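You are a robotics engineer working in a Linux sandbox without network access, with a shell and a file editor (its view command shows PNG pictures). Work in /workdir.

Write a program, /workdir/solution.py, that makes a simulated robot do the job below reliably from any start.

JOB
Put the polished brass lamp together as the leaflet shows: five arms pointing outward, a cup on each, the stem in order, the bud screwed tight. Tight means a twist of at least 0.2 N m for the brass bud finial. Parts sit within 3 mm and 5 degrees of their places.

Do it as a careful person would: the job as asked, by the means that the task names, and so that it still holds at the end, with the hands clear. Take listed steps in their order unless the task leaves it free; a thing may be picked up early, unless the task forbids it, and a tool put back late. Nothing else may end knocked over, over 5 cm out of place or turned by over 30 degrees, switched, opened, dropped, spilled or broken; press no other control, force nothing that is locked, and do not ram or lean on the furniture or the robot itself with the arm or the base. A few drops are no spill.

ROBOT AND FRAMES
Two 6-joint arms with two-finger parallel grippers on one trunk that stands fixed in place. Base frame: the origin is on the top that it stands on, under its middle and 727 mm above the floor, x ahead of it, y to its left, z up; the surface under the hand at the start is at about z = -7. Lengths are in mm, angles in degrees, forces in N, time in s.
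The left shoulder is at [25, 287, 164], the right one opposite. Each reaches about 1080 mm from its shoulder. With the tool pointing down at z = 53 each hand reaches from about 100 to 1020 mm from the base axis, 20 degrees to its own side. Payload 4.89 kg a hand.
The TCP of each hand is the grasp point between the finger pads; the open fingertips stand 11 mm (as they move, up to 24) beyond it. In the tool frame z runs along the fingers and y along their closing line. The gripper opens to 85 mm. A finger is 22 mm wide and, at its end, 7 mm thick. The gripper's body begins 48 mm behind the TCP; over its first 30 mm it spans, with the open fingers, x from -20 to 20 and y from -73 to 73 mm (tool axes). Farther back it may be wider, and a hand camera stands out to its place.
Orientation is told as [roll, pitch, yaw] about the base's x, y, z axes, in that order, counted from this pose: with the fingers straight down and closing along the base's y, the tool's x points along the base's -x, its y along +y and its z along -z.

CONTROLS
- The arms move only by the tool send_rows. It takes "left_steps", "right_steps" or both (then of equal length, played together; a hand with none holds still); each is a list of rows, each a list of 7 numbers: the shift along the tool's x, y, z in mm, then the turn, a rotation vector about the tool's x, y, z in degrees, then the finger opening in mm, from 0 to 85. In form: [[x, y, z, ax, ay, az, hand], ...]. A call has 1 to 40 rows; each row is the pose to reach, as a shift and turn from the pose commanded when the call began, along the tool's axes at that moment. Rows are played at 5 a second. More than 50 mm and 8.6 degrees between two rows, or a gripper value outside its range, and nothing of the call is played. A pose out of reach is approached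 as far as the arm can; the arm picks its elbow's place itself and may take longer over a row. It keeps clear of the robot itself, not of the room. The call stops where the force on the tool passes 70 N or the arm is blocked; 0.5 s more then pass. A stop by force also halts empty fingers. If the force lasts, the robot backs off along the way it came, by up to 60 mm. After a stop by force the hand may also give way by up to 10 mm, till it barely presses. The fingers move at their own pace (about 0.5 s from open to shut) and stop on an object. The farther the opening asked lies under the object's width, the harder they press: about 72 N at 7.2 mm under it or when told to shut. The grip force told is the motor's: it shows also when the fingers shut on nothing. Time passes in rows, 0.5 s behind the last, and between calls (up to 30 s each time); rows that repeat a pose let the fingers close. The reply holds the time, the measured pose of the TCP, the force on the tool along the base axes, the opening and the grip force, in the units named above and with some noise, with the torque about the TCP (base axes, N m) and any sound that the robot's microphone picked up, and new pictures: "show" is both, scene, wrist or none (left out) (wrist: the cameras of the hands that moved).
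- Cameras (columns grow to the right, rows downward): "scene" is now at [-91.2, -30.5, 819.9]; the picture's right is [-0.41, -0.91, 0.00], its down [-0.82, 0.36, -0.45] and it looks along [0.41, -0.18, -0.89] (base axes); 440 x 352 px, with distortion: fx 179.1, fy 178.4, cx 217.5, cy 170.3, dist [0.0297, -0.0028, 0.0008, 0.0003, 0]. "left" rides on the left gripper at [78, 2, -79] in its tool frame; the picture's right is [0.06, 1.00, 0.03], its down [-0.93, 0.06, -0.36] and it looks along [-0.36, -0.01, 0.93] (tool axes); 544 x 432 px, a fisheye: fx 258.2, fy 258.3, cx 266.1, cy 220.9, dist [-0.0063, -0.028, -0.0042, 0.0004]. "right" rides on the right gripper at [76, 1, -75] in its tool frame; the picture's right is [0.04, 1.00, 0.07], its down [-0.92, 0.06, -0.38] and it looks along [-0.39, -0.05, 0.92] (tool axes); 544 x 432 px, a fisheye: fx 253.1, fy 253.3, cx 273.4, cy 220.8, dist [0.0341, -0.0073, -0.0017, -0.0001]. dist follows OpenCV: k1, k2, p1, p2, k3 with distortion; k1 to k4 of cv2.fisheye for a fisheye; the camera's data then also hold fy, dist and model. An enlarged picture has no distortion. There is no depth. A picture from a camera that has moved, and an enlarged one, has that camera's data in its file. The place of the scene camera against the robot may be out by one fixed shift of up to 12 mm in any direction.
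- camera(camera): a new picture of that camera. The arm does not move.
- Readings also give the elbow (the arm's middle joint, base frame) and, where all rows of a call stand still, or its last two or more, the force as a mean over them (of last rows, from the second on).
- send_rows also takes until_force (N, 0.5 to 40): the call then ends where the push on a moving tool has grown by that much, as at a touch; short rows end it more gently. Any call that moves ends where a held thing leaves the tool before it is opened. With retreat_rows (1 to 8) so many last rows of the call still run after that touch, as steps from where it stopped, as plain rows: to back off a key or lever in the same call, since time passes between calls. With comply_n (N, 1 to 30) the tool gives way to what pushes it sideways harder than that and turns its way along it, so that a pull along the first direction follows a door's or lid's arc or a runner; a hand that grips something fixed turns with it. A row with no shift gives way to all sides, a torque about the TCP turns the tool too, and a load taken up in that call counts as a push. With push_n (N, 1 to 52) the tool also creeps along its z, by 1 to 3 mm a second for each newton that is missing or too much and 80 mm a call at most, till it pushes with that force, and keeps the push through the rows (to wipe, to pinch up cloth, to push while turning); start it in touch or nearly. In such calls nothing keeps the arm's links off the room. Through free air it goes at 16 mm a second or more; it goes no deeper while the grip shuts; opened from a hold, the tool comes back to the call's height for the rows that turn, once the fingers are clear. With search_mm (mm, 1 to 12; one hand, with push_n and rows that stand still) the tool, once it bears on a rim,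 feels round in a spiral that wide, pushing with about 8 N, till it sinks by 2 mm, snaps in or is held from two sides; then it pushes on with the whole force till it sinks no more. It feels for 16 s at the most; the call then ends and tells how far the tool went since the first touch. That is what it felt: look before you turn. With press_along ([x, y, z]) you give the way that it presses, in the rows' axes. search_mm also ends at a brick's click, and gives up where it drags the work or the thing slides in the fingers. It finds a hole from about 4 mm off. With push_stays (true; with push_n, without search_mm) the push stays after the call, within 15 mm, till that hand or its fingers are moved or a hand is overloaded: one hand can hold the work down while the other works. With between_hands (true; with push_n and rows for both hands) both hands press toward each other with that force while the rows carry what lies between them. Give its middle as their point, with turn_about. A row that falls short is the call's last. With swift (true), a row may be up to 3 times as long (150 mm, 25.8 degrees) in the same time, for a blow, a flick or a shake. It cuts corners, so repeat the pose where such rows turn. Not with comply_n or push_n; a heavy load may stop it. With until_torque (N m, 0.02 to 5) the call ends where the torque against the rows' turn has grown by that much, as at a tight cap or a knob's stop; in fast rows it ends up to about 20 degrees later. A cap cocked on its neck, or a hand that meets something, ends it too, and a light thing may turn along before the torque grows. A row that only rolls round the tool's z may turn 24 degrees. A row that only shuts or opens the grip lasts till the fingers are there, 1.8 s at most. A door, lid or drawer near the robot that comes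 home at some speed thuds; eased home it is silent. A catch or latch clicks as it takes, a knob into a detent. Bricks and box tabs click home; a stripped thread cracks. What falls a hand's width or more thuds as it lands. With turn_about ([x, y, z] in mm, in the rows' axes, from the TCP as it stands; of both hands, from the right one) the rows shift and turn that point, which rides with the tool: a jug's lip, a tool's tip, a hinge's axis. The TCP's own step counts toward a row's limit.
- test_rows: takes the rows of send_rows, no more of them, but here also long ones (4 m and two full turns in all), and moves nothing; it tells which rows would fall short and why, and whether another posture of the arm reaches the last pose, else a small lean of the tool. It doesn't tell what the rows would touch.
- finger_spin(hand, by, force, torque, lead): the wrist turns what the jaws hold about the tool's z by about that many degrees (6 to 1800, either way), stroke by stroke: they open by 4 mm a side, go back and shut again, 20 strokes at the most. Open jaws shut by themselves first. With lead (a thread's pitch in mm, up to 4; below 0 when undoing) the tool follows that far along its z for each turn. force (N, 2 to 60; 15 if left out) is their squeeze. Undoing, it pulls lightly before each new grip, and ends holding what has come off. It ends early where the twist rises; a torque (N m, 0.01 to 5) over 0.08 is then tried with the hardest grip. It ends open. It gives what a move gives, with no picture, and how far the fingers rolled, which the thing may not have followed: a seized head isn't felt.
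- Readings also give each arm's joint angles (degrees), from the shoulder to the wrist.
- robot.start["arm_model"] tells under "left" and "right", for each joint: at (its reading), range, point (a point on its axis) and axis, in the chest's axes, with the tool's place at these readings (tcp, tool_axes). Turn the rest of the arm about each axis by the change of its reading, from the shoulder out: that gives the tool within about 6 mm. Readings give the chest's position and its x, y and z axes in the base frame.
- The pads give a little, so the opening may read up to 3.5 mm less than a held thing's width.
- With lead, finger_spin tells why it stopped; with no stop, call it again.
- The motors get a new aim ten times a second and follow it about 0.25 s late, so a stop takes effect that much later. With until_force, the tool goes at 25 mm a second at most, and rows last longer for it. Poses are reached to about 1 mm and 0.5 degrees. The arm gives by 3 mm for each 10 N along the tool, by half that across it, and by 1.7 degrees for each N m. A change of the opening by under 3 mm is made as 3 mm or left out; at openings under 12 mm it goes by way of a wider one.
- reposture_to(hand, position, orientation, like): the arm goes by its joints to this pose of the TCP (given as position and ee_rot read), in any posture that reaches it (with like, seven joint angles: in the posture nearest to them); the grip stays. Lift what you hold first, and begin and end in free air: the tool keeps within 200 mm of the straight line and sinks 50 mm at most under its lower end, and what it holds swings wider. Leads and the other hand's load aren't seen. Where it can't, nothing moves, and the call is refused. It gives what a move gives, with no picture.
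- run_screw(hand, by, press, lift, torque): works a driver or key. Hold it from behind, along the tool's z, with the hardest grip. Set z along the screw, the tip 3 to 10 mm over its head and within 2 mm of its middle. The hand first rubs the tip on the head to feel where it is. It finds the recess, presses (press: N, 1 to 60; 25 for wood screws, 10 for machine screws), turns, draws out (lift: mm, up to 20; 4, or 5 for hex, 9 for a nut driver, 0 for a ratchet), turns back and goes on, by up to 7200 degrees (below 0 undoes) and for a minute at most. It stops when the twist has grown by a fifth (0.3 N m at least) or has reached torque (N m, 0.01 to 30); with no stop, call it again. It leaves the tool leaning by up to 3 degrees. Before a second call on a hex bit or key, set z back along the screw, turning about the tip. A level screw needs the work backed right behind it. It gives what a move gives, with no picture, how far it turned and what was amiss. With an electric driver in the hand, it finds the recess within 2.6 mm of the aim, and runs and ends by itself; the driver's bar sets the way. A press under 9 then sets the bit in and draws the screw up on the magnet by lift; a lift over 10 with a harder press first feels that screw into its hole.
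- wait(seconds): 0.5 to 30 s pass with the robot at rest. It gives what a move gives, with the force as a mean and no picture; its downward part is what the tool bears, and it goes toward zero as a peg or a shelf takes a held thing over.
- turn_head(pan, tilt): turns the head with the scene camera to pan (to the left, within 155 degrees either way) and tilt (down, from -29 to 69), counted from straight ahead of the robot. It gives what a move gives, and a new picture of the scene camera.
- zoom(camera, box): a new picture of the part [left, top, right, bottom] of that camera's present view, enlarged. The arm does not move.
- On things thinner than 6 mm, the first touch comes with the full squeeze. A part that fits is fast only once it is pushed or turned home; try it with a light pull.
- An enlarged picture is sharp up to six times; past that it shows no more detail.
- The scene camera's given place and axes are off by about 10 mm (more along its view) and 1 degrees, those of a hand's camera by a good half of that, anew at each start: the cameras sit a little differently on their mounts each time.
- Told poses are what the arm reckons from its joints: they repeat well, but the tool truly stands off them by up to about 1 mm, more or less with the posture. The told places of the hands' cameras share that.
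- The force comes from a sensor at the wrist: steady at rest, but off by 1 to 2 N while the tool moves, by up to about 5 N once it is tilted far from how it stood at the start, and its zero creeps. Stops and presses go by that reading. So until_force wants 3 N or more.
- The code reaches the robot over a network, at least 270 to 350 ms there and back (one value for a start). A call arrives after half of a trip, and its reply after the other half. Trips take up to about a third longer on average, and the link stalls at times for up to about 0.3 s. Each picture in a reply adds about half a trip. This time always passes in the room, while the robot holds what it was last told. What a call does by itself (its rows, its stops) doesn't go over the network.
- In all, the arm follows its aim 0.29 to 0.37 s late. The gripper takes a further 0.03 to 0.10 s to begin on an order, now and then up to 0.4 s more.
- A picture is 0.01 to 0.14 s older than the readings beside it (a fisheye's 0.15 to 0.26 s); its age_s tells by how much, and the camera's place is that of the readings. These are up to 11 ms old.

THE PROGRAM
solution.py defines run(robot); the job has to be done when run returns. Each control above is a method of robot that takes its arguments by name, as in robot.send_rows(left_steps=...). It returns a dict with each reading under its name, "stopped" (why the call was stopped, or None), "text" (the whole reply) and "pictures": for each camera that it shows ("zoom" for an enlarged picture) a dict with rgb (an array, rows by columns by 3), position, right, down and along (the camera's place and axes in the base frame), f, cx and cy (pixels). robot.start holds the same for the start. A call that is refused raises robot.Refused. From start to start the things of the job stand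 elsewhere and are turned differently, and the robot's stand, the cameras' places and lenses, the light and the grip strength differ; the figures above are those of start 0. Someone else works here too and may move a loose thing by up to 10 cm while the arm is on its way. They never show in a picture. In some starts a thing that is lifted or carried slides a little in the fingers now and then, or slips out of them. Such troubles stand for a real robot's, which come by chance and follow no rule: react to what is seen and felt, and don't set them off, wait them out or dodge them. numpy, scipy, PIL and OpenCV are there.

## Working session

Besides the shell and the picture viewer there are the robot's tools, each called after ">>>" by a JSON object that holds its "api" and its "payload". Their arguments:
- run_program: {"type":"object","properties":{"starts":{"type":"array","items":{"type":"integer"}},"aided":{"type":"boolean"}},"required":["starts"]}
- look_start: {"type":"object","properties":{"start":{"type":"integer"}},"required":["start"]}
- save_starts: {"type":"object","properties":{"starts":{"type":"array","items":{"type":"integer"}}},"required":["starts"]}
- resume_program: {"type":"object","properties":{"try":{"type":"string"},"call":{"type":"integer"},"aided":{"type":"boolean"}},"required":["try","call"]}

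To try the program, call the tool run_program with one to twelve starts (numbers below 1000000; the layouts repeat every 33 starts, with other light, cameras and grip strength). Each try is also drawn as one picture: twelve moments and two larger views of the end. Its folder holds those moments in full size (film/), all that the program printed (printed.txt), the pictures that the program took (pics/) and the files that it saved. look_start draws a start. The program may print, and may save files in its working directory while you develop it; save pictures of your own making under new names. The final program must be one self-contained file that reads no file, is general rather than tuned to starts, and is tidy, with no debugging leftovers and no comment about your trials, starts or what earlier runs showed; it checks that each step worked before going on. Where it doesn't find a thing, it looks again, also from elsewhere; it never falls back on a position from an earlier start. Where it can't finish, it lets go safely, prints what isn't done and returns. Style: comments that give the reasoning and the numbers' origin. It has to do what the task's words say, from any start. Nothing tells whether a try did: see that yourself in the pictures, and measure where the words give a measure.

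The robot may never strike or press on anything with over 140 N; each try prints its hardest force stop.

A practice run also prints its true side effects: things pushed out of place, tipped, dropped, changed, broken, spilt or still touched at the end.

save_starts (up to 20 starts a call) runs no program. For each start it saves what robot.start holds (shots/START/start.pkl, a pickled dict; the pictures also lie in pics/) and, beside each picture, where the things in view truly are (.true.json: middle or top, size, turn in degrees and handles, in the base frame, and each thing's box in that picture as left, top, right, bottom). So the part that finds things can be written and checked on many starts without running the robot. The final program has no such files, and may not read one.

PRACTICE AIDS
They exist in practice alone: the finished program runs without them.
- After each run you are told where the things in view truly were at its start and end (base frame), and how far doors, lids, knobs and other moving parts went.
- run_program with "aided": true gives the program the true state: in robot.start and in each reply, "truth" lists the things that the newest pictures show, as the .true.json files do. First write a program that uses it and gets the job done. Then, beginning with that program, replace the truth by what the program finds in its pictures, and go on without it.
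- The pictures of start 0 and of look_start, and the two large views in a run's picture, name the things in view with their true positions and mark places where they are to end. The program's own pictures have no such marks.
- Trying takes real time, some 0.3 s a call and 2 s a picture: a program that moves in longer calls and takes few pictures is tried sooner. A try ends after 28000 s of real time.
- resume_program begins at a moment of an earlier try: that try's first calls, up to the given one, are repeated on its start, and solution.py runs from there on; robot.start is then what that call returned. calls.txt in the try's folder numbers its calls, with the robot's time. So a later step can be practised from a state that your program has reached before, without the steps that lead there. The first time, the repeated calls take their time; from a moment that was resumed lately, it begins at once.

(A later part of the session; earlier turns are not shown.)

```bash
cd /workdir && sed -n 930,1400p solution.py
```

```text
                raise Trouble(f"the {self.give_up_load().shape.name} slipped out of the fingers")
            if stopped:
                return stopped
        return None

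    def follow(self, poses):
        """Plays poses that are expected to touch nothing, and checks the arrival."""
        way = np.array([self.aim, *self.straight(poses[0], ROW_SHIFT), *poses[1:], poses[-1]])   # it lags by a row
        stopped = self.send(way[1:], **({"until_force": 20} if self.rig.wary else {}))
        if stopped:
            self.rig.wary = True
            if self.way_out is None:
                self.way_out = way[max(norm((way - self.T)[:, :3, 3]).argmin() - 1, 0)]
            raise Trouble(f"the {self.side} arm {stopped}")
        # Rows count from the commanded pose, which is not told. The tool sticks up to 0.5 mm off
        # it, so a reading corrects the reckoning only in part, unless the two are far apart.
        off = inv(self.aim) @ self.T
        off = np.r_[off[:3, 3], rotvec(off[:3, :3])]
        self.aim = self.T if norm(off) > 1.5 else nudge(self.aim, 0.25 * off)
        if norm(off) > 15:
            self.rig.wary = True
            raise Trouble(f"the {self.side} arm fell short")

    def straight(self, goal, step, start=None):
        """Poses on the straight way to a goal, at most `step` mm apart."""
        start = self.aim if start is None else start
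        way = inv(start) @ goal
        shift, turn = way[:3, 3], rotvec(way[:3, :3])
        share = np.linspace(0, 1, 2 + int(max(norm(shift) / step, norm(turn) / ROW_TURN)))[1:, None]
        return list(start @ pose(share * shift, rot(share * turn)))

    def move(self, goal, step=30):
        self.follow(self.straight(goal, step))

    def feel(self, poses, force):
        """Plays poses on a straight line until the tool meets so many newtons. Gives the mm left to go."""
        goal, along = poses[-1], unit(poses[-1][:3, 3] - self.aim[:3, 3])
        stopped = self.send(poses, until_force=force)
        short = (goal - self.T)[:3, 3] @ along
        if "as much as was asked" in (stopped or ""):   # the commanded pose then stays on the line
            self.aim = pose(-short * along) @ goal
        elif not stopped and short > 2 + GIVE * force:
            self.aim = self.T
            raise Trouble(f"the {self.side} arm fell short")
        return short

    def withdraw(self):
        """Feels its way back into free air, unless it is there."""
        start, goal, self.way_out = self.aim, self.way_out, None
        if goal is None or norm(way := (goal - start)[:3, 3]) < 5:
            return
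        if norm(way[:2]) < 8 < way[2]:   # straight up, off any guide
            way[:2] = 0
        if self.feel(self.straight(pose(way) @ start, 5), 15) > 8:
            self.rig.wary = True
            if self.held:   # the part is stuck, so it is left where it was
                self.way_out = goal
                self.feel(self.straight(start, 3), 30)
                self.give_up_load()
            raise Trouble(f"the {self.side} hand caught on something")

    def grip(self, opening):
        self.opening = float(opening)
        self.send([self.aim])
        return float(self.read("finger_gap"))

    def give_up_load(self):
        """Opens the fingers on the spot. Gives the part that they held, which then has to be found anew."""
        lost, self.held, self.rig.lost_at = self.held, None, self.T[:3, 3]
        self.grip(lost.grip.opening - 2)
        return lost

    def route(self, goal):
        """Corners of a free way in joint space: trees grown from both ends, then cut short."""
        start, obstacles, random = self.q, self.obstacles() + [self.other.body()], self.rig.random
        ends = np.array([start, goal])
        cramped = self.leeway(ends, obstacles, self.opening, self.held)

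        def free_part(a, b):
            q = np.linspace(a, b, 2 + int(norm((b - a) * LEVERS) / BERTH))[1:]
            # Close to an end that is cramped itself, it is enough to gain room.
            needed = np.minimum((cramped - 3 + 0.1 * cdist(q * LEVERS, ends * LEVERS)).min(1), BERTH)
            free = self.leeway(q, obstacles, self.opening, self.held) >= needed
            free &= self.is_posture(q) | (norm((q - start) * LEVERS) < 60)
            return q[:np.argmin(np.r_[free, False])], free.all()

        def grow(tree, target):
            branch = min(tree, key=lambda b: norm((b[-1] - target) * LEVERS))
            q, reached = free_part(branch[-1], target)
            if reached or len(q) > 4:
                tree.append(branch + [target if reached else q[-3]])
            return reached

        trees, trail = ([[start]], [[goal]]), self.trail[:-1]
        for attempt in range(400):
            one, two = trees[attempt % 2], trees[1 - attempt % 2]
            if trail and attempt > 20 and one is trees[0]:
                grow(one, trail.pop())
            elif attempt:
                spread = min(60 + 6 * attempt, 500)   # try small detours first, upward ones above all
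                detour = (random.normal(size=6) - (0, 0.7, 0.7, 0.8, 0, 0)) * spread / LEVERS
                grow(one, np.clip(start + random.random() * (goal - start) + detour, JOINT_LOW, JOINT_HIGH))
            if grow(two, one[-1][-1]):
                break
        else:
            raise NoWay(f"no free way for the {self.side} arm")
        corners = trees[0][-1] + trees[1][-1][-2::-1]
        for _ in range(2 * (len(corners) > 2)):   # once from either end
            rest = [q for a, b in zip(corners, corners[1:]) for q in np.linspace(a, b, 4)[1:]]
            corners = corners[:1]
            while rest:
                far = next((i for i in range(len(rest) - 1, 0, -1) if free_part(corners[-1], rest[i])[1]), 0)
                corners, rest = corners + [rest[far]], rest[far + 1:]
            corners.reverse()
        return corners

    def travel(self, goal):
        """Goes to joint angles by a free way."""
        if norm((goal - self.q) * LEVERS) < 3:
            return
        self.trail, self.way_out = self.route(goal), None
        for a, b in zip(self.trail, self.trail[1:]):   # a call for each leg, as the arm would cut the corners
            fine = link_frames(self.side, np.linspace(a, b, 1000))[-1]
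            steps = inv(fine[:-1]) @ fine[1:]
            rows = np.cumsum(np.maximum(norm(steps[:, :3, 3]) / ROW_SHIFT, norm(rotvec(steps[:, :3, :3])) / ROW_TURN))
            marks = np.linspace(0, rows[-1], 2 + int(rows[-1]))[1:-1]
            self.follow([*fine[np.searchsorted(rows, marks)], fine[-1]])

    def park(self, shape, gap):
        """Moves this arm well away from a shape, unless it is `gap` mm clear of it already."""
        def room(q):
            return self.clearance(q, [Thing(shape, margin=150)], self.opening, self.held)[0] + 150

        if room(self.q[None])[0] > gap:
            return
        # Either the tool points down from a more or less folded arm, or the arm shifts aside, or it stands up.
        folds = itertools.product(range(-150, 151, 15), range(-60, 16, 15), (45, 65, 90, 110, 125, 140))
        parks = np.vstack([[(pan, lift, elbow, lift + elbow, 90, 0) for pan, lift, elbow in folds],
                           self.q + self.rig.random.normal(size=(150, 6)) * (20, 20, 20, 15, 10, 20),
                           self.rig.random.uniform((-150, -12, 20, 0, 45, 0), (150, 8, 90, 180, 135, 0), (300, 6))])
        obstacles = self.obstacles() + [self.other.body()]
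        parks = parks[self.is_posture(parks) & self.can_swing(parks)]
        parks = parks[np.minimum(self.leeway(parks, obstacles, self.opening, self.held), room(parks) + 3) > BERTH]
        costs = 0.15 * norm((parks - self.q) * LEVERS) + strain(parks) - room(parks) + self.rig.whims(len(parks))
        costs += np.maximum(link_frames(self.side, parks)[3][:, 2, 3] - 700, 0)   # up by the shelves, ways are narrow
        for q in parks[np.argsort(costs)[:24:8]]:
            with contextlib.suppress(NoWay):
                return self.travel(q)
        raise NoWay(f"the {self.side} arm cannot make room")

    def go(self, q, load=None):
        """Has the other arm make room for a row of joint angles and any load to come, and goes to the last of them."""
        work = [q[0], q[len(q) // 2], q[-1]]
        try:
            self.other.park(self.body(np.array([*np.linspace(self.q, q[-1], 6)[1:-1], *work]), load=load).shape, 45)
        except NoWay:   # then this arm gets out of its way first, and goes round it
            with contextlib.suppress(NoWay):
                self.park(self.other.body().shape, 100)
            self.other.park(self.body(np.array(work), load=load).shape, 45)
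        self.travel(q[-1])

    # --- Looking

    def gripper(self, with_camera=True):
        """The hand as it hides things."""
        gap = float(self.read("finger_gap"))
        pads = [Block((-11.5, y, fingertip(gap) - 38), (11.5, y + 8, fingertip(gap) + 0.5))
                for y in (gap / 2, -gap / 2 - 8)]
        rows = np.vstack([finger_balls(gap), LINKS[-1][(LINKS[-1][:, 0] == 0) | with_camera]])
        return Thing(Shape("gripper", pads + [Balls(rows)]), self.T)

    def vantage(self, point, eyes, costs, but, beside):
        """The cheapest (cost, joint angles) that put the camera at one of `eyes`, facing a point."""
        costs = costs + np.zeros(len(eyes))
        probes = point + np.vstack([np.zeros(3), 15 * np.eye(3)[:2], -15 * np.eye(3)[:2]])
        walls = [t for t in self.obstacles(*but) if t is not self.rig.room[0]] + [PEDESTALS[self.side]]
        obstacles = self.obstacles() + [self.other.shoulder]
        if beside:
            walls += [self.other.gripper(), self.other.body(count=4)]
            obstacles.append(Thing(self.other.body().shape, margin=50))   # which leaves that arm room to work
        costs += [600 * np.any([t.hides(eye, probes) for t in walls if t.distance(point) > 0], 0).mean()
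                  for eye in eyes]
        # The point is kept 10 degrees over the picture's middle, away from the fingers.
        rolls = pose(axes=rot(np.outer(np.arange(0, 360, 30), UP)) @ rot(-10 * EX)) @ inv(self.camera @ self.mount)
        q = joints_for(self.side, np.concatenate([pose(eye, axes_along(point - eye)) @ rolls for eye in eyes]))
        costs = np.repeat(costs, len(rolls)) + 0.25 * norm((q - self.q) * LEVERS) + strain(q)
        costs[~self.can_swing(q)] = np.inf
        order = np.argsort(costs)[:np.isfinite(costs).sum()]
        for some in (order[i:i + 30] for i in range(0, len(order), 30)):
            for i in some[self.leeway(q[some], obstacles, self.opening, self.held) > BERTH]:
                if not self.body(q[i], 4).hides(eyes[i // len(rolls)], point[None])[0]:
                    return costs[i], q[i]
        return np.inf, None

    def look(self, point=None, radius=None, but=()):
        """The camera's whole view, or an enlarged one of a ball round a point."""
        if point is None:
            picture = self.rig.call("camera", camera=self.side)["pictures"][self.side]
        else:
            whole = View(self.lens)
            whole.T = self.T @ self.camera @ self.mount
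            picture = self.rig.zoom(self.side, whole, point, radius)
        blockers = [Thing(t.shape, t.T) for t in self.rig.things + self.rig.room[1:3] if t not in but]
        for hand in self.rig.hands:
            blockers += [hand.gripper(hand is not self), hand.body(count=4), PEDESTALS[hand.side]]
            if hand.held and hand.held not in but:
                blockers.append(Thing(hand.held.shape, hand.T @ hand.held.T, 1))
        return View(picture, self.mount, blockers + [TRUNK])

# ----------------------------------------------------------------------------
# Finding the mat, the foot and the loose parts.
# ----------------------------------------------------------------------------

MAT_MIDDLE, BRAID = (MAT.low + MAT.high) * (0.5, 0.5, 0), 6   # a light braid, 6 mm wide, hems the dark mat


def find_mat(views, guess, reach, turns, cell, slack):
    """The bench frame that lays the mat's outline best on the braid, and how much braid was seen.

    It looks `reach` mm round the guess; the views may disagree by `slack` mm.
    """
    sides = np.round(((MAT.high - MAT.low)[:2] - BRAID) / cell).astype(int)
    spare, beside = round(reach / cell), round(7 / cell) + 1
    ground = grid(*((np.arange(-spare, n + spare + 1) - n / 2) * cell for n in sides))
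    frames = [guess @ pose(MAT_MIDDLE, rot(turn * UP)) for turn in turns]
    scores = np.zeros((len(views), len(turns), 2 * spare + 1, 2 * spare + 1), np.float32)
    for view, maps in zip(views, scores):
        green = np.log(view.rgb[..., 1].astype(np.float32) + 16)
        for frame, score in zip(frames, maps):
            uv = view.project(apply(frame, ground))
            light, red = sample(green, uv), sample(view.channels[..., 1], uv) * view.within(uv)
            for axis, inward in itertools.product((0, 1), (1, -1)):
                # The braid is much lighter than the red mat on one side, and no darker than the table.
                inner, outer = (light - np.roll(light, -way * beside, axis) for way in (inward, -inward))
                braid = np.clip(np.minimum(inner, outer + 0.08) / 0.25, 0, 1) \
                    * np.clip(np.roll(red, -inward * beside, axis) / 0.15 - 1.3, 0, 1)
                run = np.cumsum(np.moveaxis(braid, axis, 0), 1)
                run = run[:2 * spare + 1] if inward > 0 else run[sides[axis]:]
                score += np.moveaxis(run[:, sides[1 - axis]:] - run[:, :2 * spare + 1], 0, axis) / (2 * sides.sum())
    window = np.array([1, round(slack / cell), round(slack / cell)])
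    agreed = sum(ndimage.maximum_filter(s, 2 * window + 1) + 0.1 * s for s in scores)
    k, *shift = np.unravel_index(agreed.argmax(), agreed.shape)
    return frames[k] @ pose(np.r_[np.subtract(shift, spare) * cell, 0] - MAT_MIDDLE), agreed.max() / 1.1


TWO_ENDED = (BALL, COLUMN, COLLAR)   # these are the same either way up


def attitudes(shape, sight):
    """The ways that a loose part may be turned, 12 to 20 degrees apart. `sight` points to the camera."""
    def ring(count):
        return rot(np.outer(np.linspace(0, 360, max(round(count), 1), endpoint=False), UP))

    if shape is BRANCH:
        turned = [ring(30) @ rot(aspect * EY) @ side
                  for aspect in range(0, 181, 20) for side in ring(18 * np.sin(np.radians(aspect)))]
    else:   # a turned part looks the same from all sides
        turned = [ring(24 * np.sin(np.radians(aspect))) @ rot(aspect * EY)
                  for aspect in range(0, 91 if shape in TWO_ENDED else 181, 15)]
    return axes_along(sight) @ np.concatenate(turned)


def height_over_ground(bench, points):
    p = into(bench, points)
    on_mat = np.all((p[..., :2] > MAT.low[:2]) & (p[..., :2] < MAT.high[:2]), -1)
    return p[..., 2] - np.where(on_mat, 0, TABLE.high[2])


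def on_ground(bench, part):
    """Whether a part rests on the bench, and not only on the rack, the lamp or another part."""
    return height_over_ground(bench, part.skin).min() < 3


def settled(bench, shape, T, eye):
    """The pose slid along the line of sight until the part rests on the mat or the table."""
    sight = eye - apply(T, shape.centre)
    for _ in range(2):
        T = pose(-sight / sight[2] * height_over_ground(bench, apply(T, shape.skin)).min()) @ T
    return T


def fit_lying(bench, shape, T, view, lean=10):
    """Refines the pose of a part that rests on the bench."""
    for reach in FINE:
        T, support = fit(shape, settled(bench, shape, T, view.eye), [view], [reach], (3, 3, 0.1, lean, lean, lean))
    return T, support


def fit_propped(shape, T, view):
    """Refines the pose of a part that may rest on anything. Its size in the picture tells how far off it is."""
    return fit(shape, T, [view], (4, *FINE), (3, 3, 15, 10, 10, 10), axes_along(view.eye - T[:3, 3]))


def recognise(rig, view, place, radius, kinds, but=(), fallen=()):
    """The part that lies within `radius` of a place, as a Thing, or None if none is plain to see.

    Only `fallen` kinds are looked for on top of other things.
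    """
    fits, others = [], [t for t in rig.things if t not in but]
    for shape in kinds:
        coarse = view.shrunk(place, 24 / min(shape.radius, 35))   # so that 15 degrees make a few pixels
        shifts = disc(max(radius, shape.radius - 5), 1.5 / coarse.scale(place))
        found = sweep(coarse, shape, pose(place, attitudes(shape, view.eye - place)) @ pose(-shape.centre), shifts)
        # Seen edge on, a branch matches any straight edge, so it needs many more guesses.
        found = [T for score, T in found[:25 if shape is BRANCH else 5] if score > 0.3]
        ways = [partial(fit_lying, rig.bench)] + [fit_propped] * (shape in fallen)
        guesses = [(T, way, 0) for T in found for way in ways]
        if shape is not BRANCH:   # in doubt, it stands upright
            upright = sweep(coarse, shape, [pose(place - shape.centre)], shifts)
            guesses += [(T, partial(ways[0], lean=0), 3) for _, T in upright]
        for T, way, bonus in guesses:
            T, support = way(shape, T, view)
            part = Thing(shape, T)
            if way is fit_propped and proof(support) > 0:   # it must touch something, and sink into nothing
                gaps = [t.distance(part.skin).min() for t in rig.room[:2] + others]
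                if min(gaps[1:]) > 4 or min(gaps) < -4:
                    continue
            if all(t.distance(part.centre) > (-4 if shape is BRANCH else 6) for t in others):
                fits.append((proof(support) + bonus - 5 * (way is fit_propped), way, part))
    if not fits:
        return None
    _, way, best = max(fits, key=lambda f: f[0])
    best.T, support = way(best.shape, best.T, view)
    rival = max([0] + [p for p, _, t in fits if t.shape is not best.shape and norm(t.centre - best.centre) < 20])
    in_view = view.part_in_view(best.shape, best.T)
    if in_view < 0.65:
        return None
    # End on, all turned parts are mere rings, so the best one needs a wider lead.
    lead = 2 if abs(unit(view.eye - best.centre) @ best.axis) > 0.96 else 1.3
    if share(support) > (0.58 if best.shape is BRANCH else 0.64) and proof(support) > max(lead * rival, 20):
        return best
    if best.shape is BRANCH and share(support) > 0.45:
        # A thin tube's rim may mirror the mat away. Such a faint find counts if it is made from two sides.
        for i, (hunch, eye) in enumerate(rig.hunches):
            if hunch.distance(best.skin).max() < 4 and angle(eye - best.centre, view.eye - best.centre) > 12:
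                del rig.hunches[i]
                return best
        rig.hunches.append((best, view.eye))
    return None


def glints(rig, view, spot):
    """Yields the places in a whole view that look like brass and are not explained, the plainest first."""
    cell, along = 2, np.arange(-330, 330, 2)
    plan = grid(along, along, -3) + into(rig.bench, spot) * (1, 1, 0)
    ground = apply(rig.bench, plan)
    rough = ground[1::3, 1::3]
    clear = good_sight(view, rough.reshape(-1, 3), 1.15).reshape(rough.shape[:2])
    off_braid = np.abs(box_distance(plan[..., :2], MAT.low[:2], MAT.high[:2]) + 1) > 10
    flat = sample(view.channels, view.project(ground))
    gx, gy = (cv2.Sobel(flat, cv2.CV_32F, *d, scale=1 / 8) for d in ((1, 0), (0, 1)))
    known, tried = list(rig.things), np.zeros(ground.shape[:2], bool)
    for _ in range(10):
        for thing in set(rig.things) - set(known):
            clear &= ~thing.hides(view.eye, rough.reshape(-1, 3)).reshape(clear.shape)
        known = list(rig.things)
        mask = np.kron(ndimage.minimum_filter(clear, 5), np.ones((3, 3), np.float32))
        # A straight edge has slopes in one direction only; a part has them in all.
        xx, xy, yy = (cv2.GaussianBlur((a * b).sum(-1) * mask * off_braid, (0, 0), 12 / cell)
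                      for a, b in ((gx, gx), (gx, gy), (gy, gy)))
        busy = np.sqrt(np.maximum((xx + yy) / 2 - np.hypot((xx - yy) / 2, xy), 0))
        # Brass has far more green than blue, unlike the mat, the braid and the robot.
        yellow = ndimage.maximum_filter(cv2.blur(flat[..., 2] * mask, (3, 3)), 15)
        score = busy * np.clip(4 * yellow - 1.2, 0, 1) * mask * ~tried
        peak = np.unravel_index(score.argmax(), score.shape)
        if score[peak] < 0.025:
            return
        tried |= norm(ground - ground[peak]) < 30
        sight = view.eye - ground[peak]
        yield ground[peak] + sight / sight[2] * (14 - height_over_ground(rig.bench, ground[peak]))


def good_sight(view, points, stretch=1.0):
    """Which points are in view, near enough and from high enough to make out a part."""
    sight = view.eye - points
    good = (norm(sight) < 480 * stretch) & (angle(sight, UP) < 46 * stretch)
    good[good] = view.sees(points[good], 12)
    return good


STEM = (BELL, BALL, COLUMN, BOWL, COLLAR)
KIT = collections.Counter([*STEM, BUD] + 5 * [BRANCH, CUP])


def known_parts(rig):
    return collections.Counter(t.shape for t in rig.things + [h.held for h in rig.hands] if t and t.shape in KIT)


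def missing_parts(rig):
    return KIT - known_parts(rig)


def survey(rig, looks):
    """Looks over the bench until all parts of the kit are known; first near the place where one went missing."""
    find_branches(rig)
    near, rig.lost_at = rig.lost_at, None
    cells = grid(np.arange(-390, 391, 20), np.arange(-1000, 531, 20), 8)
    far = MAT.distance(cells) if near is None else norm((cells - into(rig.bench, near))[..., :2])
    chance, cells = np.exp(-far / 80), apply(rig.bench, cells)
    for thing in rig.room[1:] + rig.things + [TRUNK, *PEDESTALS.values()]:
        chance *= np.minimum(thing.distance(cells), thing.distance(cells + 40 * UP)) > 5
    for _ in range(looks):
        missing = missing_parts(rig)
        if not missing:
            return
        spot = cells.reshape(-1, 3)[np.argmax(ndimage.gaussian_filter(chance, 4) * chance ** 0.3)]
        eyes = around(spot, [300, 380], [58, 72])
        hand = rig.face(spot, eyes, rig.random.uniform(0, 60, len(eyes)))
        chance[norm(cells - spot) < (30 if hand else 100)] *= 0.1
        if not hand:
            continue
        whole = hand.look()
        seen = ndimage.binary_erosion(good_sight(whole, cells.reshape(-1, 3)).reshape(chance.shape))
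        left = np.where(seen, 0.01, 1)
        kinds = [shape for shape in KIT if shape is not BRANCH or shape in missing]
        fallen, size = missing if sum(missing.values()) < 3 else (), 100 if BRANCH in missing else 70
        for place in glints(rig, whole, spot):
            in_sight = whole.sees(place[None]).all()
            if in_sight and (part := recognise(rig, hand.look(place, size), place, 32, kinds, (), fallen)):
                rig.things.append(part)
            else:   # worth a look from elsewhere
                left[norm(cells - place) < 40] = 0.5
        chance *= left
        surplus = known_parts(rig) - KIT   # then one of that kind was mistaken: all get another look
        for part in [t for t in rig.things if t.shape in surplus and on_ground(rig.bench, t)]:
            rig.forget(part)
            chance[norm(cells - part.centre) < 40] = 3


def fit_foot(view, guesses, radius, doubt=(10, 10, 10, 0.5, 0.5, 0)):
    """Finds the foot within `radius` of any of the guessed poses; gives its pose and share of support."""
    best = sweep(view.shrunk(guesses[0][:3, 3], 0.6), PLAIN_FOOT, guesses, disc(radius, 2.5))
    T, support = fit(PLAIN_FOOT, best[0][1] if best else guesses[0], [view], (5, 4, 3, 2, 1.5, 1, 1), doubt)
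    return pose(T[:3, 3], guesses[0][:3, :3]), share(support)


def turned_to_sockets(T, views):
    """The foot's pose turned about the rod so that its sockets lie on the seen ones."""
    def support(turned):
        return sum(edge_equations(view, SOCKETS, turned, 1.0)[3].sum() for view in views)

    return max((T @ pose(axes=rot(turn * UP)) for turn in range(-36, 36, 2)), key=support)


def spot_foot(rig):
    """Looks for the foot, wherever on the mat it stands. Gives its pose, the hand and its whole view."""
    guesses = pose(apply(rig.bench, grid(np.arange(-200, 201, 40), np.arange(-640, 181, 40)).reshape(-1, 3)))
    for offset in (0, 0, -200, 200):
        spot = apply(rig.bench, MAT_MIDDLE + offset * EY)
        eyes = around(spot, [450, 500], [66, 74])
        hand = rig.face(spot, eyes, rig.random.uniform(0, 60, len(eyes)))
        if hand:
            whole = hand.look()
            T = fit_foot(whole, guesses, 30)[0]
            T, seen = fit_foot(hand.look(apply(T, 60 * UP), 110), [T], 20)
            if seen > 0.5:
                return T, hand, whole
    raise Trouble("the foot was not found")


def fit_foot_and_camera(views, places, guess, how_far):
    """The foot's pose, about `how_far` from the guess, and the camera's mount that together explain the views.

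    `places` are where each view alone shows the foot. The arm's reckoning is out by up to
    1 mm, differently in each posture, so each view gets a small error of its own.
    """
    doubt = np.r_[3 * [how_far], 1e-3, 1e-3, 5,   # the foot stands level
                  10, 10, 10, 1, 1, 1,            # how far a camera may sit off its told place
                  3 * len(views) * [0.6]]
    # First the shifts alone: the foot stands where it was seen, plus the camera's shift.
    shifts = solve(np.vstack([np.c_[np.eye(3), -v.told[:3, :3]] for v in views]), np.ravel(places - guess[:3, 3]),
```

```bash
cd /workdir && sed -n 1400,1882p solution.py
```

```text
    shifts = solve(np.vstack([np.c_[np.eye(3), -v.told[:3, :3]] for v in views]), np.ravel(places - guess[:3, 3]),
                   np.ones(3 * len(views)), 1 / np.r_[doubt[:3], doubt[6:9]] ** 2)
    T, mount, errors = pose(shifts[:3]) @ guess, pose(shifts[3:]), np.zeros((len(views), 3))
    for reach in (4, 3, 2, 1.5, 1.2, 1, 0.7, 0.7):
        for view, error in zip(views, errors):
            view.T = view.told @ mount @ pose(error)
        if reach == 1:
            T = turned_to_sockets(T, views)
        equations = [edge_equations(view, FOOT, T, reach) for view in views]
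        apart = block_diag(*(lens[:, :3] for _, lens, _, _ in equations))
        own, lens, offsets, support = map(np.concatenate, zip(*equations))
        gone = np.r_[(T - guess)[:3, 3] @ T[:3, :3], 0, 0, 0, mount[:3, 3], rotvec(mount[:3, :3]), errors.ravel()]
        step = solve(np.c_[own, lens, apart], offsets, support / reach ** 2, 1 / doubt ** 2, -gone)
        T, mount = nudge(T, step[:6], FOOT.centre), nudge(mount, step[6:12])
        errors += step[12:].reshape(-1, 3)
    if share(support) < 0.55 or norm(errors).max() > 2.5:   # as when the foot was moved between two views
        raise Trouble("the views of the foot disagree")
    return T, mount


def calibrate(hand, foot):
    """Measures the foot's place and the camera's true place on the hand together, from four sides.

    Once the foot's place is known, it is kept, and two sides will do for the other hand.
    """
    hub, views, places, known = apply(foot.T, 80 * UP), [], [], not foot.margin
    home = heading(hand.shoulder.T[:3, 3] - hub)
    for elevation, turn in ((45, -70), (65, 0), (32, 30), (55, 100), (50, -30), (60, 60), (70, 180), (40, -120)):
        eyes = around(hub, [260, 340, 420], [elevation], home + turn + np.array([-20, 0, 20]))
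        if len(views) < 4 and hand.rig.face(hub, eyes, 3 * norm(eyes - hub), [foot], [hand]):
            view = hand.look(hub, 80, [foot])
            T, seen = fit_foot(view, [foot.T], 35)
            if seen > 0.5:
                views.append(view)
                places.append(T[:3, 3] - (view.eye - view.told[:3, 3]))
    if len(views) < 3 - known:
        raise Trouble("the foot could not be seen from enough sides")
    foot.T, hand.mount = fit_foot_and_camera(views, np.array(places), foot.T, 0.5 if known else 50)
    foot.margin = 0


# A branch in the rack tips by the play of its peg. One that slips out of the fingers
# over its hole mostly comes to rest with the peg's tip in the mouth and its bend on the mat.
STANCES = (pose(axes=rot(3 * EY)), pose((8, 0, 11), rot(33 * EY)))


def find_branches(rig):
    """Finds the branches that stand in the rack's five holes, whichever way they point.

    They tell the rack's place better than the mat does, so the bench is moved to suit them.
    """
    middle, offsets = apply(rig.bench, (0, 0, 40)), []
    for _ in range(2 if rig.holes else 4):
        eyes = around(middle, [300], [55, 65])
        hand = missing_parts(rig)[BRANCH] and rig.face(middle, eyes, rig.random.uniform(0, 100, len(eyes)))
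        for number in range(-2, 3) if hand else []:
            hole = rig.bench @ pose((number * HOLE_PITCH, -40, 34.5))
            if any(t.distance(apply(hole, 10 * UP)) < 10 for t in rig.things) or not missing_parts(rig)[BRANCH]:
                continue
            view = hand.look(hole[:3, 3], 95)
            poses = [hole @ pose(axes=rot(turn * UP)) @ stance for turn in range(0, 360, 90) for stance in STANCES]
            fits = [fit(BRANCH, T, [view], FINE, (3, 3, 0.05 if Thing(BRANCH, T).pegged else 3, 2, 3, 3))
                    for _, T in sweep(view.shrunk(middle, 1.0), BRANCH, poses, disc(10, 1))[:3]]
            T, support = max(fits, key=lambda f: share(f[1]), default=(hole, np.zeros(0)))
            branch = Thing(BRANCH, T)
            if share(support) > (0.42 if branch.pegged else 0.55):
                rig.things.append(branch)
                if branch.pegged and number not in rig.holes:
                    rig.mark_hole(branch)
                    offsets.append((T - hole)[:3, 3] * (1, 1, 0))
    if offsets:
        rig.set_bench(pose(np.median(offsets, 0)) @ rig.bench)


def spot_bench(rig, again):
    """A first idea of the bench from the pictures at the start. If need be, the head looks about for more."""
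    views = [View(picture) for picture in rig.robot.start["pictures"].values()]
    for pans in ((), (-30, 0, 30))[again:]:
        views += [View(rig.call("turn_head", pan=pan, tilt=60)["pictures"]["scene"]) for pan in pans]
        # The mat may lie anywhere in the arms' reach ahead, more or less across the robot.
        bench, braid = find_mat(views, pose((350, 350, 4)), 560, np.arange(-48, 40, 2), 5, 15)
        if braid > 0.7:
            return bench
    raise Trouble("the mat was not found")


def get_bearings(rig, again=False):
    """Finds the bench and the foot, and calibrates both hand cameras. Gives the foot."""
    bench = spot_bench(rig, again)
    rig.set_bench(bench, 25)
    for hand in rig.hands:   # up over the rod, wherever that is
        if hand.T[2, 3] < ROD_TOP + 70:
            hand.move(pose((ROD_TOP + 75 - hand.T[2, 3]) * UP) @ hand.T)
    T, hand, whole = spot_foot(rig)
    foot = Thing(FOOT, T, 20)
    rig.things, rig.headroom = [foot], HEADROOM
    calibrate(hand, foot)
    whole.T, bench[2, 3] = whole.told @ hand.mount, foot.T[2, 3]
    rig.set_bench(find_mat([whole], bench, 45, np.arange(-3, 3.1, 0.25), 1.5, 0)[0])
    try:
        calibrate(hand.other, foot)
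    except Trouble:
        rig.workers = [hand]
    return foot

# ----------------------------------------------------------------------------
# Handling the parts.
# ----------------------------------------------------------------------------


class Grip(collections.namedtuple("Grip", "point width inset slack", defaults=[3])):
    """Where a part is held: a `point` where it is `width` (give or take `slack`) wide, `inset` from the fingertips."""

    @property
    def opening(self):
        return min(self.width + 11, 85)


GRIPS = {BRANCH: Grip((4.4, 0, 14.5), 12, 8.5), BELL: Grip((0, 0, 8.5), 40, 5.5), BALL: Grip((0, 0, 14), 38, 8),
         COLUMN: Grip((0, 0, 48), 30, 8.5), BOWL: Grip((0, 0, 26), 20, 9), COLLAR: Grip((0, 0, 10), 32, 7),
         BUD: Grip((0, 0, 35), 30, 8), CUP: Grip((0, 0, 22), 40, 8.5), FOOT: Grip((0, 0, 235), 8, 18)}
UPTURNED_CUP = Grip((0, 0, 16.5), 40, 5.5)   # its rim is on the ground
# A fallen branch lies on a face that it is otherwise held by, so the block's upper corner is taken
# lengthwise. Held by the plate or the tube it swings too easily to be fitted, but can be moved.
BY_THE_CORNER = [Grip((4.2, y, 18), 17.4, 2.8) for y in (-2.8, 2.8)]
BY_THE_PLATE = Grip(PIN - 2.1 * UP, 17.6, 5.5)
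BY_THE_TUBE = Grip((0, 0, 0), 12, 3, 7)

# A pitch leans the hand off the part's axis, with the camera high if positive. These are
# the ones that keep the palm off the rod and the fingers off the parts below, the best first.
TO_FIT = {BRANCH: (-24, -30, -17, -40, 42, 50, -50), BELL: (-38, -44, 58), BALL: (-38, -44, 58),
          COLUMN: (0, -20, 20, -40, 45, -50), BOWL: (0, -15, 15), COLLAR: (0, -15, 15, -30, 30),
          BUD: (0, -15, 15, -30, 30, -45, 45, -55, 55), CUP: (0, -15, 15, -30, 30, -45, 45)}
TO_STAND = (0, -15, 15, -30, 30, -45, 45, -55, 55, 65, 75)              # for standing a part on the bench
TO_LAY = (90, -90, 70, -70, 110, -110, 50, -50, 135, -135, 125, -125)   # for laying it on its side

REACH_TIME = 7.5   # s from the last look at a part until the fingers are shut on it
RE_AIM = 2       # degrees that a planned pose may be corrected by: 10 mm at the wrist, the spare in its girth
ADRIFT = 30        # mm of margin round a held part that cannot be made out in the fingers

# Where to try next if a part stands flat on a rim. Chamfers catch from about 1 mm off.
PECKS = [radius * rot((first + turn) * UP) @ EX for radius, first in ((1, 0), (2, 30), (3.3, 0))
         for turn in (0, 180, 60, 240, 120, 300)]

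Plan = collections.namedtuple("Plan", "cost hand part pitch take")


def grasps(grip, T, pitch, turns=np.arange(0, 360, 15)):
    """Tool poses that hold a part with this pitch, from the given sides."""
    axes = T[:3, :3] @ rot(np.outer(turns, UP)) @ rot(pitch * EY) @ DOWN
    # Leaning pads take the part near their lower corner, which keeps that corner off the ground.
    across = np.clip(-2 * axes[:, 2, 0], -1, 1) * min(11 - grip.inset, 7)
    return pose(apply(T, grip.point), axes) @ pose(-np.outer(across, EX) - (fingertip(grip.width) - grip.inset) * UP)


def way_to_take(hand, part, pitch, berth, opening=None):
    """The best Way to pick a part up with this pitch, or None. With no pitch, it is pinched anyhow round its middle."""
    shape, sides = part.shape, np.arange(0, 360, 15)

    def way(grip, pairs):
        loads = [Thing(shape, inv(tool) @ T, grip=grip) for tool, T in pairs]
        return hand.way_to(np.array(pairs)[:, 0], opening or grip.opening, loads, 40, berth, part)

    if pitch is None:
        grip, places = Grip((0, 0, 0), 2 * shape.radius, 6, 2 * shape.radius - 12), [(part.centre, sides)]
        if shape is BRANCH:
            bends = apply(part.T, BENDS)
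            grip, places = BY_THE_TUBE, [((a + b) / 2, heading(b - a) + sides[::12]) for a, b in zip(bends, bends[1:])]
        ways = (way(grip, [(tool, part.T) for at, turns in places for tool in grasps(grip, pose(at), lean, turns)])
                for lean in (0, 20, -20, 40, -40))
        return next(filter(None, ways), None)
    grip, ends = GRIPS[shape], [part.T]
    if shape in TWO_ENDED:
        ends.append(nudge(part.T, np.r_[0, 0, 0, 180 * EX], shape.centre))
    elif shape is CUP and angle(part.axis, UP) > 150:
        grip = UPTURNED_CUP
    elif shape is BRANCH:
        by_the_block = way(grip, [(tool, part.T) for tool in grasps(grip, part.T, pitch, [180 * (pitch < 0)])])
        if by_the_block or part.pegged:
            return by_the_block
        if abs(pitch) <= 55:
            upper = int(part.T[2, 1] > 0)
            grip, side = BY_THE_CORNER[upper], 90 if upper == (pitch > 0) else -90
            return way(grip, [(tool, part.T) for tool in grasps(grip, part.T, pitch, [side])])
        grip = BY_THE_PLATE
    # The sides are counted from the highest one.
    return way(grip, [(tool, T) for T in ends for tool in grasps(grip, T, pitch, heading(T[2]) + sides)])


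def way_to_put(hand, load, goal, rise, berth=0.3):
    """The best Way to bring a load to a pose, turned anyhow about its axis unless it is a branch, or None."""
    turns = [0] if load.shape is BRANCH else np.arange(0, 360, 10)
    poses = goal @ pose(axes=rot(np.outer(turns, UP))) @ inv(load.T)
    return hand.way_to(poses, load.grip.opening - 2, [load] * len(poses), rise, berth)


def plan_move(rig, parts, goal, rise, pitches, berth):
    """The best Plan for a hand to pick up one of the parts so that it can bring it to the goal, or None."""
    plans = []
    for rank, pitch in enumerate(pitches):
        for hand in rig.workers:
            takes = [(take, part) for part in parts if (take := way_to_take(hand, part, pitch, berth))]
            if takes:
                take, part = min(takes, key=lambda pair: pair[0].cost)
                with rig.without(part):
                    if put := way_to_put(hand, take.load, goal, rise):
                        plans.append(Plan(take.cost + put.cost + 10 * rank, hand, part, pitch, take))
        if any(plan.cost < 250 + 100 * rank for plan in plans):   # good enough
            break
    return min(plans, key=lambda plan: plan.cost, default=None)


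def look_again(hand, part):
    """Measures a loose part anew, from elsewhere if need be. Gives how far it has moved; forgets it if it is gone."""
    rig, shape, before = hand.rig, part.shape, part.centre
    for attempt in range(3):
        if attempt:
            eyes = around(before, [240], [50, 65])
            hand = rig.face(before, eyes, rig.random.uniform(0, 150, len(eyes)), [part])
            if not hand:
                break
        view = hand.look(before, shape.radius + 25, [part])
        raised = not on_ground(rig.bench, part)
        if shape is BRANCH and not part.pegged:   # it is long enough to show how far off it is
            T, support = fit_propped(shape, fit_propped(shape, part.T, view)[0], view)
            if rig.room[0].distance(apply(T, shape.skin)).min() < -2.5:   # unless too little of it is in view
                T, support = fit_lying(rig.bench, shape, part.T, view, 3)
        elif raised:
            T, support = refit(shape, part.T, view, disc(6, 0.8), (2, 2, 0.03 if part.pegged else 2, 2, 2, 2))
        else:
            T, support = fit_lying(rig.bench, shape, part.T, view, 5 * (1 < angle(part.axis, UP) < 179))
        if share(support) > (0.45 if shape is BRANCH else 0.62):
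            part.T = T
            return part.centre - before
        wider = hand.look(before, shape.radius + 55, [part])
        if near := recognise(rig, wider, before, 45, [shape], [part], [shape] * raised):
            part.T = near.T
            return part.centre - before
        if view.part_in_view(shape, part.T) > 0.7 and attempt:
            break
    rig.lose(part)
    raise Trouble(f"the {shape.name} is no longer where it was seen")


def close_on(hand, part, tool, load):
    """Feels its way down to a tool pose and shuts the fingers on the part, which is the `load` in that frame."""
    name, opening = part.shape.name, hand.opening
    if hand.feel(hand.straight(tool, 5), 7) > 4.5:   # short by less, the pads still get a hold
        raise Trouble(f"the fingers met something over the {name}")
    load = Thing(part.shape, inv(hand.T) @ tool @ load.T, grip=load.grip)
    gap = hand.grip(0)
    if abs(gap - load.grip.width) > load.grip.slack:
        hand.grip(opening)
        raise Trouble(f"the fingers shut to {gap:.0f} mm, which is not the {name}'s width")
    hand.rig.mark_hole(part)   # it has now been seen from close by
    hand.rig.forget(part)
    hand.held = load


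def pick(plan):
    """Picks a part up and lifts it clear."""
    _, hand, part, pitch, take = plan
    rig, grasp, hand.opening = hand.rig, inv(part.T) @ take.T, take.opening
    hand.go(take.q, take.load)
    moved, tool = look_again(hand, part), part.T @ grasp
    if norm(moved) > 3 or angle(tool[:3, :3].T, take.T[:3, :3].T).max() > RE_AIM:
        # A round part on its side may creep on for minutes. It is then met farther on, with the jaws wide.
        since = rig.reading["time"]
        speed = 1 / (rig.call("wait", seconds=2)["time"] - since) * look_again(hand, part) * (1, 1, 0)
        rolling = part.shape is not BRANCH and norm(speed) > 0.6
        part.T = pose(rolling * REACH_TIME * speed) @ part.T
        take = rolling and way_to_take(hand, part, pitch, 1, 85) or way_to_take(hand, part, pitch, 1)
        if not take:
            raise Trouble(f"the {part.shape.name} lies otherwise than was thought")
        tool, hand.opening = take.T, take.opening
    hand.go(take.q, take.load)   # the look may have taken it away
    hand.way_out = pose(take.out) @ tool
    hand.move(hand.way_out)
    try:
        close_on(hand, part, tool, take.load)
    except Trouble:
        if on_ground(rig.bench, part):   # it has been moved, or was taken for another part
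            rig.lose(part)
        raise
    hand.withdraw()


def side_on(branch):
    """Places to see a branch from the side, and what each one costs for being off square."""
    eyes = around(branch.centre, [300, 420, 540], [15, 32],
                  heading(branch.T[:, 0]) + np.add.outer((90, -90), (-44, -22, 0, 22, 44)).ravel())
    return eyes, 400 * (1 - np.abs(unit(eyes - branch.centre) @ branch.T[:3, 1])) + 0.5 * norm(eyes - branch.centre)


def measure_held(hand):
    """Measures how the part sits in the fingers. Tells whether that is much as was thought."""
    rig, held, tool = hand.rig, hand.held, hand.T
    shape, axes, thought = held.shape, tool[:3, :3], Thing(held.shape, tool @ held.T)
    centre, pinch = thought.centre, apply(thought.T, held.grip.point)
    # The pads leave it free only to slide along them and to swing about the closing line.
    swung = pose(pinch, rot(np.outer(np.arange(-90, 91, 3), axes[:, 1]))) @ pose(-pinch) @ thought.T

    def search(view, slides, doubt):
        guesses = [thought.T] + [T for _, T in sweep(view.shrunk(centre, 1.2), shape, swung, slides)[:3]]
        fits = [fit(shape, T, [view], FINE[1:], doubt, axes) for T in guesses]
        best = max(fits, key=lambda f: share(f[1]))
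        return best if share(best[1]) > max(share(fits[0][1]) + 0.08, 0.4) else fits[0]   # a change has to be plain

    view, slides = hand.look(centre, shape.radius + 15, [held]), disc(20, 1) @ axes.T[[0, 2, 1]]
    if held.grip is not GRIPS[BRANCH]:
        T, support = search(view, slides, (1, 0.5, 1, 1, 3, 1))
        held.margin = ADRIFT * (share(support) < 0.25)
    elif hand.other in rig.workers and rig.face(centre, *side_on(thought), hands=[hand.other], beside=True):
        # The hand's own camera sees a branch end on, so the other one measures it. The two
        # arms' reckonings differ by up to 1.5 mm: only what goes beyond that is a slide.
        side_view = hand.other.look(centre, shape.radius + 25, [held])
        T, support = search(side_view, slides, (2, 0.5, 2, 0.5, 3, 0.5))
        slid = apply(T, held.grip.point) - pinch
        held.margin = ADRIFT * (share(support) < 0.25 and len(support) > 60)
        T = pose(-min(norm(slid), 1.5) * unit(slid)) @ T if share(support) > 0.4 else thought.T
        T, support = fit(shape, T, [view], FINE[3:], (0.2, 0.5, 0.2, 0.5, 0.2, 0.5), axes)
    else:   # end on, only a slide straight down can be told from a swing
        swung = swung[26:35]
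        T, support = search(view, np.outer(np.arange(-12, 3), UP), (0.4, 0.5, 0.4, 0.5, 1, 0.5))
    held.T = inv(tool) @ T
    return norm(apply(T, shape.skin) - thought.skin).max() < 2.5 and angle(T[:3, 2], thought.axis) < RE_AIM


def bring(hand, goal, rise):
    """Carries the held part to over a goal, and measures it there. Gives the Way down."""
    for _ in range(4):
        # It never sits quite as planned, which may use up the spare in the hand's girth.
        put = way_to_put(hand, hand.held, goal, rise) or way_to_put(hand, hand.held, goal, rise, -1.5)
        if not put:
            raise NoWay(f"the {hand.held.shape.name} cannot be put there as it is held")
        hand.go(put.q)
        as_thought = measure_held(hand)
        if hand.held.margin:
            raise Trouble(f"the {hand.held.shape.name} cannot be made out in the fingers")
        if as_thought:
            hand.way_out = hand.aim
            return put
    raise Trouble(f"the {hand.held.shape.name} keeps sliding in the fingers")


def tool_for(hand, goal):
    """The tool pose, near the present one, that has the held part at the goal."""
    now = hand.aim @ hand.held.T
    if hand.held.shape is not BRANCH:
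        goal = pose(goal[:3, 3], axes_along(goal[:3, 2], now[:3, 0]))
    return goal @ inv(hand.held.T)


def lower_onto(hand, seat, entry, rests=True):
    """Lowers the held part to its seat; its guide (socket, rod or pin) begins `entry` mm higher.

    Where it meets the rim, it is lifted and tried a little aside: sliding it about on the rim
    would drag the lamp, which moves at about 5 N. If it `rests` on the seat, that has to be felt.
    """
    home, up, pecks = tool_for(hand, seat), seat[:3, 2], itertools.cycle(PECKS @ seat[:3, :3].T)
    name, end, offset, entered = hand.held.shape.name, -3.5 * rests, np.zeros(3), None

    def over(height):
        return pose(offset + height * up) @ home

    height = entry + 4
    if hand.feel(hand.straight(over(height), 5), 8) > 4:
        raise Trouble(f"the {name} met something over its guide")
    hand.move(over(height))
    free = hand.read("ft_force")
    for _ in range(len(PECKS) + 1):
        if height > entry - 4:
            height = hand.feel(hand.straight(over(max(entry - 7, end)), 1.5), 6) + max(entry - 7, end)
        if height < entry - 4:   # on the guide, where a firmer push overcomes any binding
            entered = offset if entered is None else entered
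            height = hand.feel(hand.straight(over(end), 4), 16) + end
        push = (hand.read("ft_force") - free) * (1, 1, 0)
        if rests and height < end + 0.6:
            raise Trouble(f"the {name} missed its seat")
        if height < 3.2:
            return hand.move(over(height))   # takes the push off
        if norm(push) > 0.8:   # a chamfer or the guide's flank shows the way
            offset = offset + 0.6 * unit(push)
        else:   # flat on the rim, or on the narrow step where the rod's thread ends
            offset = next(pecks) if entered is None else entered + 0.8 * unit(next(pecks))
        hand.move(pose((height + 2.5 - (hand.aim - home)[:3, 3] @ up) * up) @ hand.aim)
        height += 2.5
        hand.move(over(height))
    raise Trouble(f"the {name} does not go down to its seat")


def let_go(hand, put, T):
    """Opens the fingers and leaves the part, which is expected to come to rest at the pose T. Gives the part."""
    part, hand.held = Thing(put.load.shape, T), None
    hand.rig.things.append(part)
    hand.grip(put.opening)
    return part


def set_down(hand, goal):
    """Puts the held part on the bench, or a branch into the rack."""
    put = bring(hand, goal, 45)
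    tool = tool_for(hand, goal)
    hand.move(pose(put.out) @ tool)
    if Thing(hand.held.shape, goal).pegged:
        lower_onto(hand, goal, PEG)
    elif hand.feel(hand.straight(pose(-4 * UP) @ tool, 4), 5) > 10:
        raise Trouble(f"the {hand.held.shape.name} met something over the bench")
    let_go(hand, put, goal)
    hand.withdraw()


def free_spots(rig, shape, axes=None):
    """Poses with room all round for a part, upright or else lying like `axes`: the roomiest and handiest first."""
    if shape is BRANCH and axes is None:
        poses = [hole @ pose(axes=rot(turn * UP)) for turn in (0, 180) for hole in rig.holes.values()]
        return [T for T in poses if all(t.distance(apply(T, shape.skin)).min() > 8 for t in rig.things)]
    plan = grid(np.arange(-110, 251, 20), np.arange(-760, 301, 20)).reshape(-1, 3)
    plan = plan[np.abs(box_distance(plan[:, :2], MAT.low[:2], MAT.high[:2])) >= max(40, shape.radius + 5)]
    spots = apply(rig.bench, plan)
    spots[:, 2] -= height_over_ground(rig.bench, spots)
    room = np.min([t.distance(spots + z * UP) - 50 * (t.shape is FOOT)   # the branches will stand out over it
                   for t in rig.room[1:] + rig.things + [TRUNK] for z in (15, 100)], 0)
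    stretch = np.abs([norm(spots - hand.shoulder.T[:3, 3]) - 560 for hand in rig.workers])
    costs = 3 * np.maximum(110 - room, 0) + 0.3 * stretch.mean(0) + rig.whims(len(spots))
    costs[room < max(55, shape.radius + 15)] = np.inf
    ways, poses = [np.eye(3)] if axes is None else rot(np.outer(np.arange(0, 360, 60), UP)) @ axes, []
    for _ in range(8):
        if np.isfinite(costs).any():
            spot = spots[costs.argmin()]
            costs[norm(spots - spot) < 90] = np.inf
            poses += [pose(spot - np.r_[way[:2] @ shape.centre, (shape.skin @ way[2]).min()], way) for way in ways]
    return poses


def shift(rig, part, berth, axes, wanted):
    """Moves a part to a free spot where it is `wanted`, upright or lying. Tells whether there was a way to."""
    pitches = [pitch for pitch in (TO_STAND if axes is None else TO_LAY)
               if any(way_to_take(hand, part, pitch, berth) for hand in rig.workers)]
    with rig.without(part):
        spots = free_spots(rig, part.shape, axes) if pitches else []
    for spot in spots:
        plan = plan_move(rig, [part], spot, 45, pitches, berth)
        with rig.without(part):
            good = plan and wanted(Thing(part.shape, spot))
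        if good:
            pick(plan)
            set_down(plan.hand, spot)
            return True
    return False


def lay_elsewhere(rig, part, berth, wanted):
    """Lays a part that isn't upright on its side on a free spot, where it is `wanted` or can be stood up from."""
    def helps(moved):
        pitches = [pitch for pitch in (45, -45) if any(way_to_take(hand, moved, pitch, 3) for hand in rig.workers)]
        return pitches and (wanted(moved) or any(plan_move(rig, [moved], spot, 45, pitches, 3)
                                                 for spot in free_spots(rig, part.shape)))

    tilt = angle(part.axis, UP)
    if part.shape is BRANCH:   # it rests on its block, its bend and its plate, 7 degrees off flat
        return not part.pegged and shift(rig, part, berth, rot(np.copysign(83, part.T[2, 1]) * EX), helps)
    if tilt < 30 or tilt > 150 and part.shape in TWO_ENDED:
        return False
    return shift(rig, part, berth, part.T[:3, :3] if tilt < 130 else rot(90 * EX), helps)


def lay_down(hand):
    """Lowers the held part onto a free spot, however it hangs in the fingers. It then has to be found anew."""
    rig, held = hand.rig, hand.held
    turns = rot(np.outer(np.arange(0, 360, 30), UP))
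    for spot in free_spots(rig, BOWL):   # room for the bowl is room for any part
        # With the TCP 30 mm up, the fingertips just clear the bench.
        tools = pose(spot[:3, 3] + 30 * UP, np.vstack([turns @ hand.aim[:3, :3], turns @ DOWN]))
        if put := hand.way_to(tools, held.grip.opening, [held] * len(tools), 45, 3):
            hand.go(put.q)
            hand.way_out = hand.aim
            hand.feel(hand.straight(put.T, 4), 5)
            hand.give_up_load()
            return hand.withdraw()
    raise NoWay(f"there is no place to put the {held.shape.name} down")
```

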